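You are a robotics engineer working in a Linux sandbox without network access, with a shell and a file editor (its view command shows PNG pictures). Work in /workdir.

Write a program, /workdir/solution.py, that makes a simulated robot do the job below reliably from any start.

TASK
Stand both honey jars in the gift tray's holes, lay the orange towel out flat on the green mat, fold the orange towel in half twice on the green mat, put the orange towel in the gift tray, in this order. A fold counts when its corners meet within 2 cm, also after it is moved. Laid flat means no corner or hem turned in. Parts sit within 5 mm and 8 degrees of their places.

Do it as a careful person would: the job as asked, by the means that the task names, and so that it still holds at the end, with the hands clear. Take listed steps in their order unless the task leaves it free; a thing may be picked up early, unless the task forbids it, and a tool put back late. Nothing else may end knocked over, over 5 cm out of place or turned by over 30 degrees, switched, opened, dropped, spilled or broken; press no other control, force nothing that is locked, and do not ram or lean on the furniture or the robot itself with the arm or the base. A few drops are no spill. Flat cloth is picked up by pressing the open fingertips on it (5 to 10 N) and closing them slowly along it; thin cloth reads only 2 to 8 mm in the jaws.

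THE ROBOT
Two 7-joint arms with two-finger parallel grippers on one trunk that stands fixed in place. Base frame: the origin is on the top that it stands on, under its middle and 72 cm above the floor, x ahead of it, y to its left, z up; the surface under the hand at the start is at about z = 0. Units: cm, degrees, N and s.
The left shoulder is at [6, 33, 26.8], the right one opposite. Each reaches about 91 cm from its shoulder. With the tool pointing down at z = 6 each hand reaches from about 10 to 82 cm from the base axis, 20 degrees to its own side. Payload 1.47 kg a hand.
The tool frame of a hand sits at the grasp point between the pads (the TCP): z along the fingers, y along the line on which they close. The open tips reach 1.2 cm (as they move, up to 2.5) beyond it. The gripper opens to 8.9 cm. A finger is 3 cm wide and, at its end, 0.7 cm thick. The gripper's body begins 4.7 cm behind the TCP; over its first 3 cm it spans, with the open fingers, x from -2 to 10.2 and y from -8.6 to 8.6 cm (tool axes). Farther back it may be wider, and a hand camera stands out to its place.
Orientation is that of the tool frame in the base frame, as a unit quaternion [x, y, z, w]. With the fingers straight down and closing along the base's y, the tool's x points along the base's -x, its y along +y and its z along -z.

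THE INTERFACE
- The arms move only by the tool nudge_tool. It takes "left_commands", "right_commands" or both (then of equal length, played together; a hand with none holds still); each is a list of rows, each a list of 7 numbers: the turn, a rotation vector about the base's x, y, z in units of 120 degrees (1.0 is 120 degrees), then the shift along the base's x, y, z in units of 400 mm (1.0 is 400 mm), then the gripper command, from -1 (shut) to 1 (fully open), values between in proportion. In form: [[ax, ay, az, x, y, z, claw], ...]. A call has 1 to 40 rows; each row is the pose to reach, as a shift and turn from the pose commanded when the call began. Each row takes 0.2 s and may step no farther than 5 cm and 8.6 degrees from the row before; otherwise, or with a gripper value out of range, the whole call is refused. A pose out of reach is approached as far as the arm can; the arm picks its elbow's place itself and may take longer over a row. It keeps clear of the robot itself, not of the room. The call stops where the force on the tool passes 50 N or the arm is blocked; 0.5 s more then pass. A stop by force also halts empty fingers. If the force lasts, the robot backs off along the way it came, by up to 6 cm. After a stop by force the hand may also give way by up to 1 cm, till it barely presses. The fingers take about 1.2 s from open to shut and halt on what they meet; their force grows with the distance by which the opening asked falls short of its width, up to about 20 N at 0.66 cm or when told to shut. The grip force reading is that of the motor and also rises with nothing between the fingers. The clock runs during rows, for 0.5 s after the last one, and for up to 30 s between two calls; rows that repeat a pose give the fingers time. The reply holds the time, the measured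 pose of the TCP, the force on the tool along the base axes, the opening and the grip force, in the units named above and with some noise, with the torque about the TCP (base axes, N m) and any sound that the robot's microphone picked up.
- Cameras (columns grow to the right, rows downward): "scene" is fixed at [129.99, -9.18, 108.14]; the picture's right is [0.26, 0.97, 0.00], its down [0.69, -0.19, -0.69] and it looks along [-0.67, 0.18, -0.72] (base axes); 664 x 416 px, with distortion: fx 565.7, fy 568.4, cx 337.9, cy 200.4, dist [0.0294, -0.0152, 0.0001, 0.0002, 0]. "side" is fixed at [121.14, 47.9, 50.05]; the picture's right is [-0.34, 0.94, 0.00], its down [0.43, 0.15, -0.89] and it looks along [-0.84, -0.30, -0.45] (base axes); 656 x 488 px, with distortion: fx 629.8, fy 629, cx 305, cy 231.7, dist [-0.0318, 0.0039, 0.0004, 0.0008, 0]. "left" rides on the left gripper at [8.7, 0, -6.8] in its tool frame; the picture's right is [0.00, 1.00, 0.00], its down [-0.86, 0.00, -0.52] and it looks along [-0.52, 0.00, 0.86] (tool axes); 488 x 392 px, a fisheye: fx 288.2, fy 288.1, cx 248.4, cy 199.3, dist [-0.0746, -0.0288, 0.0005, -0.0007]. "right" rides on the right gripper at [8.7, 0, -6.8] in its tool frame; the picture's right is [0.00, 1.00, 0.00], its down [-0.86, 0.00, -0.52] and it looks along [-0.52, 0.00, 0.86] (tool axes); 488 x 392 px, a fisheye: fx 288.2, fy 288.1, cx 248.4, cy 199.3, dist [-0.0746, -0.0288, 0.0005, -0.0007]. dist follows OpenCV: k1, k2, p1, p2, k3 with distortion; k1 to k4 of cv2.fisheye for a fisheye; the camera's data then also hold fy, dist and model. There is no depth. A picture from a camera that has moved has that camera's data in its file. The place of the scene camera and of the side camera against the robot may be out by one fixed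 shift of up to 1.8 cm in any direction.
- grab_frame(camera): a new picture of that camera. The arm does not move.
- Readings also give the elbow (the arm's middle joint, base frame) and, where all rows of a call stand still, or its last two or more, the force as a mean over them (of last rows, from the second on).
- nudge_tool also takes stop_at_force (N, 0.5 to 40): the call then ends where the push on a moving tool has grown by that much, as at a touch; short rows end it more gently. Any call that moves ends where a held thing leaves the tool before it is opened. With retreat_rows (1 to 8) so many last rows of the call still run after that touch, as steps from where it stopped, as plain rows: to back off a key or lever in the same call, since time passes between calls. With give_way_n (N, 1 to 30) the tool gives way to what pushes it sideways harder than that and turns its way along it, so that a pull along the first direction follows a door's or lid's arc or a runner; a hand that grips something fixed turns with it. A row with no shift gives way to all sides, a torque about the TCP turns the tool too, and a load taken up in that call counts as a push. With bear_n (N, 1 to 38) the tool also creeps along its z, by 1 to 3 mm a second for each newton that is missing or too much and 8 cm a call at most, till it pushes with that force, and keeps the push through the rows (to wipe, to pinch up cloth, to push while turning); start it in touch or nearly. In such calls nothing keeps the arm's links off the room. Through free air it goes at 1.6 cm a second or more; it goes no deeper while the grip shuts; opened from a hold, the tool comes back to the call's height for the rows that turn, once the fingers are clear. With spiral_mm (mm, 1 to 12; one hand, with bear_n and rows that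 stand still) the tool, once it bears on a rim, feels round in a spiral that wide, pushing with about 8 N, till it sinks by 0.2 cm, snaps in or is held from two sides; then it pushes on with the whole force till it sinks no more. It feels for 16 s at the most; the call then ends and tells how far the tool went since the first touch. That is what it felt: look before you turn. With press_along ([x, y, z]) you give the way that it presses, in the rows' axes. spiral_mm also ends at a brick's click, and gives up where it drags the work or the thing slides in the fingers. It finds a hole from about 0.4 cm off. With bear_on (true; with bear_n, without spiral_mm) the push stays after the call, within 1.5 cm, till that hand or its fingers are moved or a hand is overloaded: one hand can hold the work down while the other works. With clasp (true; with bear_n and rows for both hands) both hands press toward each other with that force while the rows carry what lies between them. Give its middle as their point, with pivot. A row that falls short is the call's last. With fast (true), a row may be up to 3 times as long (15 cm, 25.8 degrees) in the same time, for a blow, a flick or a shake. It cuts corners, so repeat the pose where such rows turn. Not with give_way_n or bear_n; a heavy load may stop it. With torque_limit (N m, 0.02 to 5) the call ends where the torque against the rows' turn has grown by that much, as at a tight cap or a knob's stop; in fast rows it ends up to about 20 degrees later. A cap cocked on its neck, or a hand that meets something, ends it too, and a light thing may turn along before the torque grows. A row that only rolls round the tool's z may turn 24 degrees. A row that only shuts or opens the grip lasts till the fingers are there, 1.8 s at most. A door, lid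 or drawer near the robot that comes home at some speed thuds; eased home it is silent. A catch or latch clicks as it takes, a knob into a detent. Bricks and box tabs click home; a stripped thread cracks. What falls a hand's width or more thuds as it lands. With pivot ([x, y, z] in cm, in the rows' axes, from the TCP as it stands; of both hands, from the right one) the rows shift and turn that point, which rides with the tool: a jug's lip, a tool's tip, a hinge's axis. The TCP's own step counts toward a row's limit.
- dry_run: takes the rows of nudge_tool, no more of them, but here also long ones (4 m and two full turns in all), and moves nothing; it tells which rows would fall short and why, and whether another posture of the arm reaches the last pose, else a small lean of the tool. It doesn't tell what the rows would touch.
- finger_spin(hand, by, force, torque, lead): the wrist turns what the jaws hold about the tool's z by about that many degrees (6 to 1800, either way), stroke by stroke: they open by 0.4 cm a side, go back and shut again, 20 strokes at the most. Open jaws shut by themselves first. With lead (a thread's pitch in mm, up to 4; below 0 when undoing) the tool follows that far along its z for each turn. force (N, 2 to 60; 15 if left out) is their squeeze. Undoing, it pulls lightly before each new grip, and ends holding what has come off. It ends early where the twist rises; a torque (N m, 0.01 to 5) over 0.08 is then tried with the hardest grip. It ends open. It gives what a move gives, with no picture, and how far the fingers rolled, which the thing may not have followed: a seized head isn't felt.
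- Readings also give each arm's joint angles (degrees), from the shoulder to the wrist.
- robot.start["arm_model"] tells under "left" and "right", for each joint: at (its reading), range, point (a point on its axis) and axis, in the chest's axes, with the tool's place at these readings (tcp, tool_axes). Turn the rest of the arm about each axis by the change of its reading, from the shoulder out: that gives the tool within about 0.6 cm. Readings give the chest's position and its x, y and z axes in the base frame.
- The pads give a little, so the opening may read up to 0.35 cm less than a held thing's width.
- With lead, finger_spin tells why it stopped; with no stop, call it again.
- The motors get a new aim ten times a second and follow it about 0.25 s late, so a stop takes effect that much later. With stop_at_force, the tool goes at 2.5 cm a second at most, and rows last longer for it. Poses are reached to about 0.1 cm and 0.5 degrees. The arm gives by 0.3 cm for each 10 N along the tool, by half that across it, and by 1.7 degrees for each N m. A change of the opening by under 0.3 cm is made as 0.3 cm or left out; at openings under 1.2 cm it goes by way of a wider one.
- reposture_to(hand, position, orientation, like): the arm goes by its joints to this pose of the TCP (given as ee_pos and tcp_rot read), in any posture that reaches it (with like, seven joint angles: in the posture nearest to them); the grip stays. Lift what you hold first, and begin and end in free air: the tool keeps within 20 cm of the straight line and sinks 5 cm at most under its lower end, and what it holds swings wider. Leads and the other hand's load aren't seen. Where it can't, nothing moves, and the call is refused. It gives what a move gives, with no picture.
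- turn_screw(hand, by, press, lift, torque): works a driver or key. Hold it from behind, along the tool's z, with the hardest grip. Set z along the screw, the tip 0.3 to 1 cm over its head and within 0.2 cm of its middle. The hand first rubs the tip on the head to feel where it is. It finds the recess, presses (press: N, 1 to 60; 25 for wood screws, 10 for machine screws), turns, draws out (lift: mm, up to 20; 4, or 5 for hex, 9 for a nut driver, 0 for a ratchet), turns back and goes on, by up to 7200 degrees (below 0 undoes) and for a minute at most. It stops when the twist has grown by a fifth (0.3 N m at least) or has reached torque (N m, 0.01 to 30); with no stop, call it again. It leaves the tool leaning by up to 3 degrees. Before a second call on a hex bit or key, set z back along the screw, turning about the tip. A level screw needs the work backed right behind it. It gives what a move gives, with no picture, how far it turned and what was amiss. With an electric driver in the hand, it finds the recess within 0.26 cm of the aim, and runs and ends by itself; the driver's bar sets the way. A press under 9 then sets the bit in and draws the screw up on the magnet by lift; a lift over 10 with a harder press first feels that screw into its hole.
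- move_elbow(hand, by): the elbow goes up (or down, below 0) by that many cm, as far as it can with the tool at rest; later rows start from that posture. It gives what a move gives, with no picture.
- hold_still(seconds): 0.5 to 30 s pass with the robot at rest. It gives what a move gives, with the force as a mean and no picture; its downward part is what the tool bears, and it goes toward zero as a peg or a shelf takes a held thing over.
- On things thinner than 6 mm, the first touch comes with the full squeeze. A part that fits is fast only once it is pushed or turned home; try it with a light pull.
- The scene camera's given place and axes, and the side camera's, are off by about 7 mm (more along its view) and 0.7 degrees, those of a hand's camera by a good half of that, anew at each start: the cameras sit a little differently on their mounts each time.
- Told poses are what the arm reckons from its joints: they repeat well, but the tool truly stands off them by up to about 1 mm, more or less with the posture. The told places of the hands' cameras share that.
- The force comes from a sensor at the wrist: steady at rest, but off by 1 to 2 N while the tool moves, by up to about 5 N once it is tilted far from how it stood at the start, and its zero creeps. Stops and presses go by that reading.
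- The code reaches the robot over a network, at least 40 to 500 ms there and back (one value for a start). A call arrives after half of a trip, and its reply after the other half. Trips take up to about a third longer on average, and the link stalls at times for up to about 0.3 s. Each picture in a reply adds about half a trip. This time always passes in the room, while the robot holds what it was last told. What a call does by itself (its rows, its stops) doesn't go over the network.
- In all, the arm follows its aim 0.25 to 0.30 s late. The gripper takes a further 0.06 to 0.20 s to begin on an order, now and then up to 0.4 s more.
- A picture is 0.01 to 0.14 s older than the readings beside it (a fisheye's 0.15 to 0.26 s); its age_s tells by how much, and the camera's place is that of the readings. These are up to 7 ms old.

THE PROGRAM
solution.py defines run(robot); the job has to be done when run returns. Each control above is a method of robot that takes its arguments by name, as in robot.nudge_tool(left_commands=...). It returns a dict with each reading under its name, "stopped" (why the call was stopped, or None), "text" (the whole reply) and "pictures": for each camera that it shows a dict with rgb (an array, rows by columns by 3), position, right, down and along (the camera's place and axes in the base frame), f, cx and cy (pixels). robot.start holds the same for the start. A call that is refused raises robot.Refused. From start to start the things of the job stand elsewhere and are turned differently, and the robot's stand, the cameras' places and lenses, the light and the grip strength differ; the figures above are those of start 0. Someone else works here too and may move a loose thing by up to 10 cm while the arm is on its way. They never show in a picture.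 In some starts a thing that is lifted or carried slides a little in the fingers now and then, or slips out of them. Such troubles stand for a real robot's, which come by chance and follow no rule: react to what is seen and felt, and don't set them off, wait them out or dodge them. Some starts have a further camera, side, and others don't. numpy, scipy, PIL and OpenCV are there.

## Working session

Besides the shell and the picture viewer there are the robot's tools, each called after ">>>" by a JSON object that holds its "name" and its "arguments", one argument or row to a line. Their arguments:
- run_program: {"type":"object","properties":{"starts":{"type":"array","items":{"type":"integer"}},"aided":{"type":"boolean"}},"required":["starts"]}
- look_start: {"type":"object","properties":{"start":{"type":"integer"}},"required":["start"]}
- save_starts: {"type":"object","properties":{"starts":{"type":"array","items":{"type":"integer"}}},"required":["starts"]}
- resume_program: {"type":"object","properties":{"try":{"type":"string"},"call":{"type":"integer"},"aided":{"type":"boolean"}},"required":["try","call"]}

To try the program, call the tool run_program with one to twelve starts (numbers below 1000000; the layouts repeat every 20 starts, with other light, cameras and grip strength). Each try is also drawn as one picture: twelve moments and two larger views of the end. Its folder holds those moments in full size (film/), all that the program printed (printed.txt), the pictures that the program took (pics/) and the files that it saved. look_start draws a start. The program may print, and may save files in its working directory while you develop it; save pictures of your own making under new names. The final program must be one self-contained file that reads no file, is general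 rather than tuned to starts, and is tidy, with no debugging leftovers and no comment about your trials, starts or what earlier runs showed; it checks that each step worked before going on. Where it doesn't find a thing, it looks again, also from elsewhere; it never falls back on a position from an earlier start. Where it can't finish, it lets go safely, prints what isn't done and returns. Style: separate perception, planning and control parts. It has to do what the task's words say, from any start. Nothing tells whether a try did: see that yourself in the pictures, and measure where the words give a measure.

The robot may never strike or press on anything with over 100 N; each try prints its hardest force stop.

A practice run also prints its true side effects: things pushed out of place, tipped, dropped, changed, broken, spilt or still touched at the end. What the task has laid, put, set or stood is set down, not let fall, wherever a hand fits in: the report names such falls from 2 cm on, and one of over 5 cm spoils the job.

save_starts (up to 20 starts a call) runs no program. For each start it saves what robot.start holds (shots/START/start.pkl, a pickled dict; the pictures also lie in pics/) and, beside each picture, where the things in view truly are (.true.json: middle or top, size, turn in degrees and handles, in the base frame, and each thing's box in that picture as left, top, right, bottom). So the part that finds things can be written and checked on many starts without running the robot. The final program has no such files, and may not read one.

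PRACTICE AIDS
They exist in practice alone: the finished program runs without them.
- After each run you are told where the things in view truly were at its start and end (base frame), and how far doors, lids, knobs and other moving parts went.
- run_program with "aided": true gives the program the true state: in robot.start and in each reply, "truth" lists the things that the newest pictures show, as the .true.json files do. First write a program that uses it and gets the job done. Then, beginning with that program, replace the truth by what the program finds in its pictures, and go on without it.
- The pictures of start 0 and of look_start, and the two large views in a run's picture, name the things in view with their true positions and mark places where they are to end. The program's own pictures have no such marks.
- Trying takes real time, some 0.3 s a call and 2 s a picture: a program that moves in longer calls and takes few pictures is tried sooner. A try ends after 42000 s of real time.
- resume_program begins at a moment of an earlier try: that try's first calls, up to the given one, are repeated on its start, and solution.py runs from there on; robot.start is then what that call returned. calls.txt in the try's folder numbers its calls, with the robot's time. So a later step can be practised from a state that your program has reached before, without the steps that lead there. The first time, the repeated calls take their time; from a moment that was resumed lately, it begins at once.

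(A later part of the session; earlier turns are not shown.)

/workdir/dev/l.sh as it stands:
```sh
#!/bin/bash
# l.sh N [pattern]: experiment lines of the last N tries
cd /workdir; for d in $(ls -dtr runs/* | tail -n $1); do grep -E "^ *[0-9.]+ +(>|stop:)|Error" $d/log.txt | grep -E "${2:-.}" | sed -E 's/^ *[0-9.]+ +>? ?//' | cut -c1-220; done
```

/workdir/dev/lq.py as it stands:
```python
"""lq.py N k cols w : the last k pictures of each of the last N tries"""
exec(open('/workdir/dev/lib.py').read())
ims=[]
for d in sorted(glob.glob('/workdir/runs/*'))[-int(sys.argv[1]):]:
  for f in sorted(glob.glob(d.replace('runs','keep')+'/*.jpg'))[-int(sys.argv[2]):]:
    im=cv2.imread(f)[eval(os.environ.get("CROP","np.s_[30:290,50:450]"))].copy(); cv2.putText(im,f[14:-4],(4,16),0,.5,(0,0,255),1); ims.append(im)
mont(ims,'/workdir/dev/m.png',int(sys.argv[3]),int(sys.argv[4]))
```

```bash
cd /workdir; dev/l.sh 2; CROP="np.s_[0:340,30:470]" python3 dev/lq.py 2 3 3 400
```

```text
shut spread 1.4 at [48.7 -5.8] [[-0.5,0.5,0.1],[-1.2,-0.2,1.1],[0.0,-0.2,1.0],[0.0,0.0,0.4]] w 0.83 8.89
hang spread 6.0 at [24.9 46.8] [[1.1,0.5,6.8],[-4.5,0.4,9.0],[-2.6,-0.2,7.5],[0.0,0.0,6.8]] w 0.72 8.89
laid spread 3.4 at [26.8 46. ] [[2.8,1.1,0.6],[-0.4,1.0,1.8],[0.2,-0.2,1.7],[0.0,0.0,0.6]] w 0.68 8.89
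free top 4.8 spread 3.3 at [26.5 45.9] [[2.8,1.2,0.6],[-0.3,1.0,1.7],[0.2,-0.2,1.6],[0.0,0.0,0.6]] w 8.06 8.89
shut spread 1.5 at [48.5 -7.6] [[-0.4,0.5,0.1],[-1.3,-0.3,1.0],[0.0,-0.2,0.9],[0.0,0.0,0.4]] w 1.15 8.89
hang spread 3.3 at [24.8 46.9] [[0.8,0.7,4.2],[-1.5,1.2,5.7],[-2.1,-0.2,5.5],[0.0,0.0,4.8]] w 0.61 8.89
laid spread 3.1 at [26.9 47. ] [[1.1,0.8,0.6],[0.3,1.4,3.0],[0.8,-0.8,3.2],[0.0,0.0,2.2]] w 0.61 8.89
free top 3.8 spread 3.1 at [26.7 47. ] [[1.3,0.8,0.6],[0.2,1.4,3.1],[0.6,-0.7,3.2],[0.0,0.0,2.1]] w 7.13 8.89
```

View /workdir/dev/m.png

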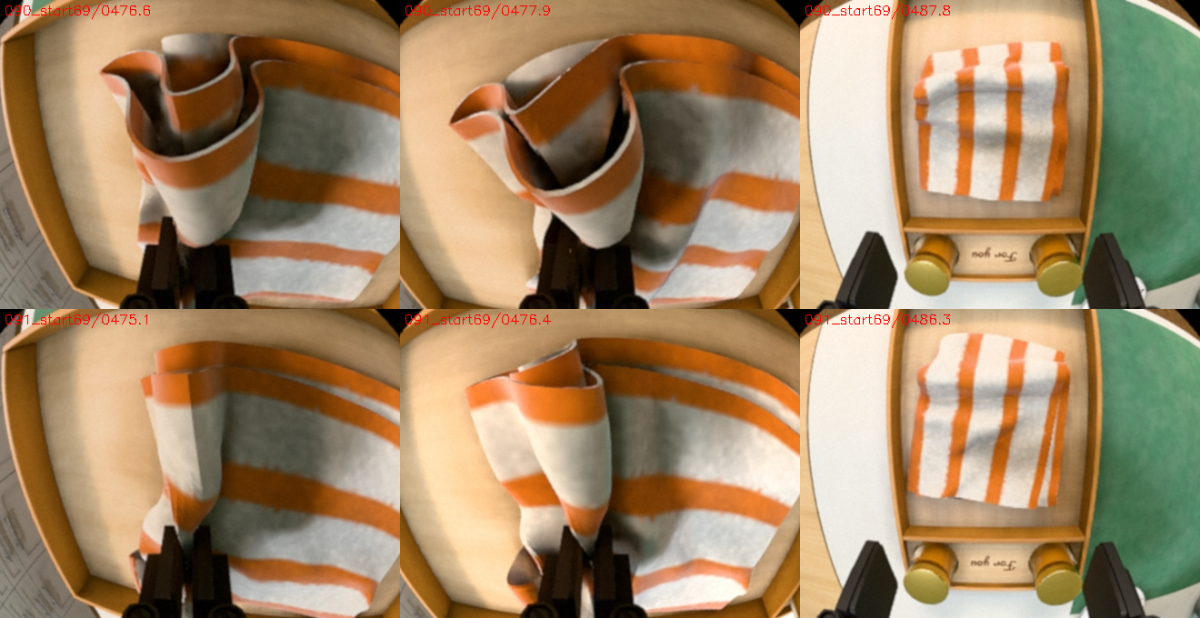

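```bash
cd /workdir && wc -l src/*.py dev/*.py
```

```text
    55 src/a_head.py
   423 src/b_perception.py
   227 src/c_planning.py
   234 src/d_control.py
   455 src/e_job.py
   167 dev/base0.py
    22 dev/cam.py
    21 dev/e1.py
    12 dev/e10.py
    20 dev/e11.py
    21 dev/e12.py
    14 dev/e13.py
    21 dev/e14.py
    15 dev/e15.py
    13 dev/e16.py
    19 dev/e17.py
    26 dev/e2.py
    21 dev/e3.py
    18 dev/e4.py
    16 dev/e5.py
    32 dev/e6.py
    27 dev/e7.py
    17 dev/e8.py
    14 dev/e9.py
     5 dev/ed.py
    11 dev/edge.py
    33 dev/kin.py
    24 dev/lib.py
     6 dev/lp.py
     7 dev/lq.py
    17 dev/mont.py
     7 dev/mq.py
    14 dev/pv.py
     1 dev/q.py
    35 dev/s.py
    17 dev/s2.py
    16 dev/sil.py
     5 dev/sq.py
    14 dev/st.py
    16 dev/t1.py
    14 dev/t10.py
     7 dev/t11.py
    11 dev/t2.py
    26 dev/t3.py
    14 dev/t4.py
    10 dev/t5.py
    10 dev/t6.py
     8 dev/t7.py
     8 dev/t8.py
    15 dev/t9.py
   104 dev/trace.py
    51 dev/x1.py
    39 dev/x2.py
    17 dev/x3.py
     6 dev/x4.py
    65 dev/y1.py
    18 dev/y2.py
   155 dev/y2lib.py
    13 dev/y3.py
   109 dev/y4.py
    11 dev/zc.py
  2849 total
```

```bash
cd /workdir && cat src/a_head.py src/b_perception.py
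```

```text
"""Stand the honey jars in the gift tray, spread the towel on the mat, fold it twice and put it in the tray.

Lengths are in cm, angles in degrees, forces in N, all in the robot's base frame.
"""
from contextlib import suppress
from dataclasses import dataclass, replace
from itertools import product

import cv2
import numpy as np
from scipy.optimize import differential_evolution, least_squares
from scipy.spatial.transform import Rotation

cv2.setNumThreads(1)

HANDS = ('left', 'right')
SHOULDER = {'left': np.array([6., 33.]), 'right': np.array([6., -33.])}
FEET, FOOT_RADIUS = (*SHOULDER.values(), np.zeros(2)), 6.3
CAMERA_IN_TOOL = (8.7, 0., -6.8)
WRIST_TO_TOOL, FULL_GAP = 25.8, 8.9

JAR_RADIUS, JAR_HEIGHT, LID_RADIUS = 2.6, 7.6, 2.52
JAR_GRIP, JAR_GAP = 6.3, 7.
TRAY_SIZE, TRAY_RIM, TRAY_FLOOR = np.array([36., 21.8]), 3.6, .5
HOLES, HOLE_RADIUS, HOLE_RIM = ((-14.2, -7.), (-14.2, 7.)), 2.78, 2.5
COMPARTMENT, COMPARTMENT_SIZE = (3.5, 0.), np.array([27.5, 20.4])
TOWEL_LENGTH, TOWEL_WIDTH = 43., 31.5
PACKET_SIZE = np.array([TOWEL_LENGTH, TOWEL_WIDTH]) / 2
ONE_LAYER = .125
ATTEMPTS = 10


class Setback(Exception):
    """A step did not come out as planned."""


def unit(v):
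    return np.asarray(v, float) / (np.linalg.norm(v, axis=-1, keepdims=True) + 1e-9)


def heading(angle):
    return np.array([np.cos(np.radians(angle)), np.sin(np.radians(angle))])


def bearing(v):
    return float(np.degrees(np.arctan2(v[1], v[0])))


def normal(v):
    return np.array([-v[1], v[0]])


def nearest_turn(angle, wanted, period=180.):
    """The angle, changed by whole periods, that comes closest to the wanted one."""
    return angle + period * round((wanted - angle) / period)


# --------------------------------------------------------------- perception

@dataclass
class Rectangle:
    """A rectangle on the table; one of cloth may be out of square by its skew."""
    middle: np.ndarray
    turn: float
    size: np.ndarray
    skew: float = 0.

    def axes(self):
        return np.array([heading(self.turn), heading(self.turn + 90 + self.skew)])

    def local(self, xy):
        return (xy - self.middle) @ np.linalg.inv(self.axes())

    def place(self, x, y):
        return self.middle + np.array([x, y]) @ self.axes()

    def outside(self, xy):
        """How far points lie beyond the nearest side; below zero inside."""
        return (np.abs(self.local(xy)) - self.size / 2).max(-1)

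    def corners(self):
        return np.array([self.place(*(self.size / 2 * s)) for s in ((-1, -1), (1, -1), (1, 1), (-1, 1))])

    @staticmethod
    def around(points):
        middle, size, turn = cv2.minAreaRect(np.float32(points))
        upright = nearest_turn(turn, 0., 90.)
        return Rectangle(np.array(middle), upright, np.array(size[::-1] if round((upright - turn) / 90) % 2 else size))


class View:
    """A picture of a hand's fisheye camera, taken with open fingers; mount corrects the camera's told place."""

    def __init__(self, picture, mount=np.zeros(6)):
        self.picture = picture
        told = np.array([picture['right'], picture['down'], picture['along']], float)
        self.origin = np.array(picture['position'], float) + mount[:3] @ told
        self.axes = Rotation.from_rotvec(mount[3:], degrees=True).as_matrix() @ told
        self.focus = np.array([picture['f'], picture['fy']])
        self.centre = np.array([picture['cx'], picture['cy']])

    def bend(self, angle):
        return angle * np.polyval([*self.picture['dist'][3::-1], 1.], angle ** 2)

    def pixels(self, points):
        d = (points - self.origin) @ self.axes.T
        off = np.linalg.norm(d[..., :2], axis=-1, keepdims=True) + 1e-9
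        return self.centre + self.focus * d[..., :2] / off * self.bend(np.minimum(np.arctan2(off, d[..., 2:]), 1.2))

    def on_level(self, pixels, z=0.):
        d = (pixels - self.centre) / self.focus
        off = np.linalg.norm(d, axis=-1, keepdims=True) + 1e-9
        angles = np.linspace(0, 1.2, 240)
        rays = np.concatenate([d / off * np.tan(np.interp(off, self.bend(angles), angles)), np.ones_like(off)], -1)
        rays = rays @ self.axes
        return self.origin[:2] + rays[..., :2] * (z - self.origin[2]) / np.minimum(rays[..., 2:], -1e-3)

    def shows(self, pixels):
        """Whether the pixels lie in the picture and clear of the hand's own fingers and body."""
        across, down = np.moveaxis(pixels - self.centre, -1, 0)
        framed = ((pixels > 2) & (pixels < np.array(self.picture['rgb'].shape[1::-1]) - 3)).all(-1)
        return framed & (np.hypot(across, down) < 245) & (down < 142) & ((down < 36) | (np.abs(across) < 72))


class Plan:
    """A view redrawn as seen from straight above, true to scale for what lies at the height z."""

    def __init__(self, view, middle, reach, z=0., cell=.15):
        steps = np.arange(-reach, reach, cell)
        self.cell, self.z, self.first = cell, z, np.asarray(middle) - reach
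        self.xy = np.stack(np.meshgrid(steps, steps), -1) + middle
        pixels = view.pixels(np.dstack([self.xy, np.full(self.xy.shape[:2], z)]))
        self.seen = view.shows(pixels)
        self.rgb = cv2.remap(np.float32(view.picture['rgb']), np.float32(pixels), None, cv2.INTER_LINEAR)

    def disc(self, width):
        return cv2.getStructuringElement(cv2.MORPH_ELLIPSE, (int(width / self.cell) | 1,) * 2)

    def morph(self, mask, how, width):
        return cv2.morphologyEx(np.uint8(mask), how, self.disc(width)) > 0

    def blur(self, image, width):
        return cv2.GaussianBlur(np.float32(image), (0, 0), width / self.cell)

    def outline(self, mask):
        return self.first + self.cell * largest_outline(mask)


def largest_outline(mask):
    outlines = cv2.findContours(np.uint8(mask), cv2.RETR_EXTERNAL, cv2.CHAIN_APPROX_NONE)[0]
    return max(outlines, key=cv2.contourArea)[:, 0].astype(float) if outlines else np.zeros((0, 2))


def is_green(rgb, white=1.03):
    """white is the ratio of green to red that white things have in this light."""
    red, green, blue = np.moveaxis(np.float32(rgb), -1, 0)
    return (green > 1.2 * white * red + 3) & (green > 1.02 * blue + 2)


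def warmth(rgb):
    """Near 0 for white and grey, about 0.25 for pale wood, over 0.5 for orange and gold."""
    return (rgb[..., 0] - rgb[..., 2]) / (rgb[..., 0] + rgb[..., 2] + 10.)


def is_orange(rgb):
    return (warmth(rgb) > .38) & (rgb[..., 0] > 1.25 * rgb[..., 1])


def snap_to_edge(rgb, pixels):
    """Moves pixels near an edge of the mat's green to the steepest place of that edge."""
    red = cv2.GaussianBlur(np.float32(rgb[..., 0]), (0, 0), .9)
    slope = np.dstack([cv2.Sobel(red, cv2.CV_32F, 1, 0), cv2.Sobel(red, cv2.CV_32F, 0, 1)])
    offsets = np.linspace(-2.5, 2.5, 11)
    for _ in range(2):
        across = cv2.remap(slope, np.float32(pixels[None]), None, cv2.INTER_LINEAR)[0]
        across /= np.linalg.norm(across, axis=1, keepdims=True) + 1e-6
        samples = cv2.remap(slope, np.float32(pixels + offsets[:, None, None] * across), None, cv2.INTER_LINEAR)
        weight = np.maximum((samples * across).sum(-1), 0) ** 3 + 1e-6
        pixels = pixels + (offsets @ weight / weight.sum(0))[:, None] * across
    return pixels


def mat_edge(view):
    """Pixels on the outline of the green area."""
    pixels = largest_outline(is_green(cv2.GaussianBlur(view.picture['rgb'], (0, 0), .8)))[::4]
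    pixels = pixels[view.shows(pixels)]
    return snap_to_edge(view.picture['rgb'], pixels) if len(pixels) else pixels


def mat_points(view):
    return view.on_level(mat_edge(view))


def rough_mat(view):
    points = mat_points(view)
    return Rectangle.around(points) if len(points) > 60 else None


def fit_mat(pictures, mat):
    """Fits the mat's sides and the cameras' mounts to one another; pictures is a list of (hand, picture)."""
    edges = [mat_edge(View(picture)) for _, picture in pictures]

    def unpack(p):
        return Rectangle(p[:2], p[2], p[3:5]), dict(zip(HANDS, p[5:].reshape(2, 6)))

    def misfit(p):
        sides, mounts = unpack(p)
        return [sides.outside(View(picture, mounts[hand]).on_level(edge))
                for (hand, picture), edge in zip(pictures, edges)]

    p = np.r_[mat.middle, mat.turn, mat.size, np.zeros(12)]
    for slack in (3., 1., .4, .25):
        near = np.abs(np.concatenate(misfit(p))) < slack
        p = least_squares(lambda q: np.r_[np.concatenate(misfit(q))[near], .3 * q[5:]], p,
                          loss='soft_l1', f_scale=slack / 4, max_nfev=12).x
    return unpack(p)


def find_brink(view, mat):
    """The x at which the table ends, beyond the mat."""
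    first = mat.middle[0] + mat.size[0] / 2 + .7
    plan = Plan(view, (first + 6., mat.middle[1]), 6., cell=.1)
    steps = np.linalg.norm(np.diff(np.median(plan.blur(plan.rgb, .2), axis=0), axis=0), axis=1)
    return first + plan.cell * (steps.argmax() + .5)


def edge_directions(plan):
    """For each cell twice the direction of its edge, as a complex number of size 1 where the edge is clear."""
    shades = np.log(plan.blur(plan.rgb, plan.cell) + 8)
    slope = cv2.Sobel(shades, cv2.CV_32F, 1, 0) + 1j * cv2.Sobel(shades, cv2.CV_32F, 0, 1)
    edges = (slope ** 2).sum(-1)
    return edges / (np.abs(edges) + .05) * plan.seen


def ring(radius, middle=(0., 0.)):
    """A drawing of a circle: its points and their normals as complex numbers."""
    spokes = np.exp(2j * np.pi * np.arange(0, 1, .01 / radius))
    return complex(*middle) + radius * spokes, spokes


def frame(size, middle=(0., 0.)):
    corners = Rectangle(np.array(middle), 0., np.array(size)).corners() @ [1, 1j]
    sides = [np.linspace(a, b, int(8 * abs(b - a))) for a, b in zip(corners, np.roll(corners, -1))]
    return np.concatenate(sides), np.concatenate([np.full(len(s), 1j * np.exp(1j * np.angle(s[1] - s[0]))) for s in sides])


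def match(plan, edges, points, normals):
    """How well a drawing fits the edges at each cell, from -1 to 1."""
    half = int(np.abs(np.r_[points.real, points.imag]).max() / plan.cell) + 4
    stencil = np.zeros((2 * half + 1,) * 2, complex)
    cells = np.int32(np.round([points.imag / plan.cell, points.real / plan.cell])) + half
    np.add.at(stencil, tuple(cells), normals ** 2 / len(points))
    return sum(cv2.filter2D(np.float32(part(edges)), -1, plan.blur(part(stencil), .9 * plan.cell),
                            borderType=cv2.BORDER_CONSTANT) for part in (np.real, np.imag))


def best_fit(plan, fit, step):
    """The highest score that fit(turn) gives to any cell, with its place and turn."""
    def best_of(turns):
        scores = ((fit(turn), turn) for turn in turns)
        score, turn = max(scores, key=lambda pair: pair[0].max())
        return score.max(), plan.xy[np.unravel_index(score.argmax(), score.shape)], turn

    return best_of(best_of(range(-180, 180, step))[2] + step * np.linspace(-.6, .6, 11))


def circles(plan, radius, least):
    """Middles of round edges of that radius, the clearest first."""
    score = match(plan, edge_directions(plan), *ring(radius))
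    peaks = np.argwhere((score > least) & (score >= cv2.dilate(score, plan.disc(4 * radius))))
    found = []
    for row, column in sorted(peaks, key=lambda peak: -score[tuple(peak)]):
        top = np.s_[max(row - 3, 0):row + 4, max(column - 3, 0):column + 4]
        weight = np.maximum(score[top] - .85 * score[row, column], 0)
        found.append(np.tensordot(weight, plan.xy[top], 2) / weight.sum())
    return found


def find_tray(view):
    """The tray by its rim and its holes, which lie at its own minus x end; None if it isn't seen well."""
    plan = Plan(view, view.origin[:2], 45., TRAY_RIM - .3, .35)
    edges = edge_directions(plan)
    parts = [frame(TRAY_SIZE)] + [ring(HOLE_RADIUS, hole) for hole in HOLES]
    points, normals = (np.concatenate(part) for part in zip(*parts))

    def fit(turn):
        spin = np.exp(1j * np.radians(turn))
        return match(plan, edges, points * spin, normals * spin)

    score, middle, turn = best_fit(plan, fit, 4)
    tray = Rectangle(middle, turn, TRAY_SIZE)
    wooden = np.mean(warmth(plan.rgb[plan.seen & (tray.outside(plan.xy) < 0)]) > .03) > .7
    return tray if score > .5 and wooden else None


def find_hole(view, near):
    found = circles(Plan(view, near, 5., HOLE_RIM, .1), HOLE_RADIUS, .3)
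    return next((hole for hole in found if np.linalg.norm(hole - near) < 1.2), None)


def find_lids(view, near, reach, z=JAR_HEIGHT):
    """Middles of golden lids at the height z."""
    plan = Plan(view, near, reach, z, .1 if reach < 16 else .15)
    lids = []
    for middle in circles(plan, LID_RADIUS, .6):
        red, green, blue = plan.blur(plan.rgb, .15)[np.linalg.norm(plan.xy - middle, axis=-1) < .8 * LID_RADIUS].T + 1
        if np.mean(green / blue) > 1.06 and .85 < np.mean(red / green) < 1.42 and np.std(red / green) < .09:
            lids.append(middle)
    return lids


def honey_and_gold(plan):
    """How much each cell looks like honey and like a lid, from 0 to 1."""
    warm, red = plan.seen * warmth(plan.rgb), plan.rgb[..., 0] + 1.
    yellow = np.interp(plan.rgb[..., 1] / red, [.68, .84], [0., 1.])
    bright = np.interp(red / np.percentile(red, 80), [.4, .6], [0., 1.])
    return np.interp(warm, [.42, .66], [0., 1.]) * (1 - yellow) * bright, np.interp(warm, [.25, .47], [0., 1.]) * yellow


def jar_drawing(lid_first):
    """Starts and ends of strokes along a jar's edges, spots on its honey and spots on its lid.

    z is the jar's axis and x faces the viewer, who sees either its lid or its base.
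    """
    def circle(angles, heights, radius):
        return np.array([[*(radius * heading(angle)), z] for angle in angles for z in heights])

    def edges(by):
        front, whole = np.arange(-85, 90, 17) + 10 * by, np.arange(0, 360, 12) + 10 * by
        return np.r_[circle(whole if lid_first else front, [3.8], LID_RADIUS), circle(front, [2.6], LID_RADIUS),
                     circle(front, [1.8], 2.35), circle(front if lid_first else whole, [-3.5], 2.35),
                     circle((-85, 85), np.linspace(-3.2, 1.5, 12) + by, 2.4)]

    face, flank = np.arange(0, 360, 45), np.linspace(-60, 60, 8)
    honey = circle(flank, [-2.], 2.4) if lid_first else circle(face, [-3.5], 1.6)
    lid = circle(face, [3.8], 1.6) if lid_first else circle(flank, [3.4], LID_RADIUS)
    return edges(-.1), edges(.1), np.r_[honey, circle(flank, (-3., 0.), 2.4)], np.r_[lid, circle(flank, [3.2], LID_RADIUS)]


def fit_jar(views, near, reach, standing):
    """The middle of a jar that rests any way up near that place, and its axis toward the lid; or None."""
    plans = [Plan(view, near, reach + 10., 4.5, .14) for view in views]
    cues = [plan.blur(np.dstack([edges.real, edges.imag, *honey_and_gold(plan)]), .2)
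            for plan, edges in zip(plans, map(edge_directions, plans))]
    drawings = np.array([np.concatenate(jar_drawing(lid_first)) for lid_first in (False, True)])
    parts = np.cumsum([len(part) for part in jar_drawing(True)])[:-1]

    def score(view, plan, cue, middle, axis):
        sight = view.origin - middle
        side, points = unit(np.cross(axis, sight)), drawings[np.int8((sight * axis).sum(1) > 0)]
        rays = points @ np.stack([np.cross(side, axis), side, axis], 1) - sight[:, None]
        xy = view.origin[:2] + rays[..., :2] * (plan.z - view.origin[2]) / rays[..., 2:]
        seen = cv2.remap(cue, np.float32((xy - plan.first) / plan.cell), None, cv2.INTER_LINEAR)
        starts, ends, honey, lid = np.split(np.dstack([seen, xy]), parts, 1)
        edges = -(starts[..., :2] @ [1, 1j] * (unit((ends - starts)[..., 4:]) @ [1, -1j]) ** 2).real
        return edges.mean(1) + .7 * np.sqrt(honey[..., 2].mean(1) * lid[..., 3].mean(1))

    def misfit(p):
        middle, axis = p[:3].T, unit(p[3:].T)
        taken = sum(np.linalg.norm(middle[:, :2] - jar, axis=1) < 4.5 for jar in standing)
        sunk = JAR_HEIGHT / 2 * np.abs(axis[:, 2]) + JAR_RADIUS * np.hypot(*axis[:, :2].T) > middle[:, 2] + .7
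        return taken + sunk - np.mean([score(*each, middle, axis) for each in zip(views, plans, cues)], axis=0)

    bounds = [*zip(near - reach, near + reach), (2.2, 7.8), (-1., 1.), (-1., 1.), (-1., 1.)]
    best = min((differential_evolution(misfit, bounds, maxiter=70, popsize=40, seed=seed, polish=False,
                                       updating='deferred', vectorized=True) for seed in range(len(views))),
               key=lambda fit: fit.fun)
    return (best.x[:3], unit(best.x[3:])) if best.fun < -.65 else None


def find_stray_jars(view, standing):
    """Roughly where jars seem to rest, any way up, apart from the standing ones."""
    plan = Plan(view, view.origin[:2], 36., JAR_HEIGHT / 2, .25)
    density = plan.blur(sum(honey_and_gold(plan)), 1.5)
    for jar in standing:
        density[np.linalg.norm(plan.xy - view.on_level(view.pixels(np.r_[jar, JAR_GRIP]), plan.z), axis=-1) < 4.5] = 0.
    peaks = (density > .2) & (density >= cv2.dilate(density, plan.disc(7.)))
    fits = (fit_jar([view], near, 3., standing) for near in plan.xy[peaks][np.argsort(-density[peaks])][:4])
    return [fit[0][:2] for fit in fits if fit]


def find_heap(view, mat, tray):
    """The place where orange stripes lie thickest on the table, or None."""
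    plan = Plan(view, view.origin[:2], 45., 2., .25)
    warm = warmth(plan.blur(plan.rgb, .2))
    pale_or_green = (warm < .22) & (plan.rgb.max(-1) > 45) & plan.seen
    table = plan.morph(plan.morph(pale_or_green, cv2.MORPH_OPEN, .8), cv2.MORPH_CLOSE, 5.)
    stripes = is_orange(plan.rgb) & table & plan.seen & (tray.outside(plan.xy) > 2.5) & (mat.outside(plan.xy) < 30)
    density = plan.blur(stripes, 3.)
    return plan.xy[np.unravel_index(density.argmax(), density.shape)] if density.max() > .08 else None


def clear_of_robot(xy):
    return np.min([np.linalg.norm(xy - foot, axis=-1) for foot in FEET], axis=0) - FOOT_RADIUS


def stripe_bearing(view, xy):
    """The bearing of the towel's stripes round that place, from -90 to 90; they run along its long hems."""
    return np.degrees(np.angle(-edge_directions(Plan(view, xy, 3.5, 1.)).sum())) / 2


class Silhouette:
    """The outline of the towel, from the cells of a plan that it covers; edge is the part that is seen sharply."""

    def __init__(self, plan, cloth, sharp):
        cells = largest_outline(cloth).astype(int)
        self.outline = plan.first + plan.cell * cells
        self.inside = plan.xy[cloth]
        self.edge = self.outline[sharp[cells[:, 1], cells[:, 0]]]
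        if len(self.edge) < 80:
            raise Setback('the towel is not where it should be')

    def tip(self, direction):
        """The point that sticks out farthest in that direction, and the way from it into the cloth."""
        tip = self.outline[np.argmax(self.outline @ direction)]
        return tip, unit(self.inside[np.linalg.norm(self.inside - tip, axis=1) < 4.5].mean(0) - tip)

    def rectangle(self, size):
        """The rectangle of about that size that fits the edge best."""
        rough = Rectangle.around(self.outline)

        def unpack(p):
            return Rectangle(p[:2], p[2], p[3:5], p[5])

        def misfit(p):
            return np.r_[unpack(p).outside(self.edge), .7 * (p[3:5] - size), .1 * p[5]]

        return unpack(least_squares(misfit, np.r_[rough.middle, rough.turn, rough.size, 0.], loss='soft_l1', f_scale=.2).x)

    def missing(self, corner):
        return np.linalg.norm(self.outline - corner, axis=1).min()

    def flaw(self, sheet):
        """How far the towel's edge strays from the rectangle at most."""
        return np.abs(sheet.outside(self.edge)).max()

    def sides(self, sheet, end):
        """How far the towel reaches to the right and to the left of the sheet's middle line, at its end -1 or 1."""
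        x, y = sheet.local(self.edge).T
        y = y[np.abs(x - end * (sheet.size[0] / 2 - 2.5)) < 3.]
        return np.array([-y.min(initial=0.), y.max(initial=0.)])


def towel_on_mat(view, mat, brink, z=.3):
    """The towel's silhouette: on the mat what isn't green, beside it what is striped."""
    plan = Plan(view, mat.middle, 32., z)
    rgb = plan.blur(plan.rgb, .12)
    clear = plan.seen & (clear_of_robot(plan.xy) > .8) & (plan.xy[..., 0] > SHOULDER['left'][0] + 2.)
    field = clear & (mat.outside(plan.xy) < -.5)
    beside = clear & ~field & (plan.xy < [brink - .5, mat.middle[1] + 20.]).all(-1) & (plan.xy[..., 0] > 15.)
    red, green, _ = np.r_[rgb[field & ~is_green(rgb) & ~is_orange(rgb)], np.ones((1, 3))].T
    cloth = plan.morph(field & ~is_green(rgb, np.median(green / (red + .01))), cv2.MORPH_OPEN, .7)
    cloth &= plan.morph(plan.morph(cloth, cv2.MORPH_OPEN, 1.7), cv2.MORPH_DILATE, 3.5)
    stripes = plan.morph(beside & is_orange(rgb), cv2.MORPH_OPEN, .4)
    cloth |= beside & plan.morph(cloth | stripes, cv2.MORPH_CLOSE, 8.)
    towel = Silhouette(plan, cloth, plan.morph(field, cv2.MORPH_ERODE, .5))
    pixels = view.pixels(np.c_[towel.edge, np.full(len(towel.edge), z)])
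    towel.edge = view.on_level(snap_to_edge(view.picture['rgb'], pixels), z)
    return towel


def towel_in_tray(view, compartment):
    """The towel's silhouette, by its white stripes on the wood."""
    plan = Plan(view, compartment.middle, 19., TRAY_FLOOR + .6)
    warm = warmth(plan.blur(plan.rgb, .12))
    floor = plan.seen & (compartment.outside(plan.xy) < 0.)
    white = plan.morph(floor & (warm < np.percentile(warm[floor], 15) + .06), cv2.MORPH_OPEN, .4)
    return Silhouette(plan, plan.morph(white, cv2.MORPH_CLOSE, 8.), white)


def is_even(sides, sheet):
    """Whether a sheet, lifted a little by its middle line, has drawn in all its layers alike at both ends."""
    return np.abs(np.diff(sides)).max() < 1.5 and np.max(sides) < sheet.size[1] / 2 - 1.3


def is_neat(cloth, folded, size):
    """Whether the layers of a folded towel cover one another: any that is out of place adds to the outline."""
    return cloth.flaw(folded) < 1.3 and np.abs(folded.size - size).max() < 1.
```

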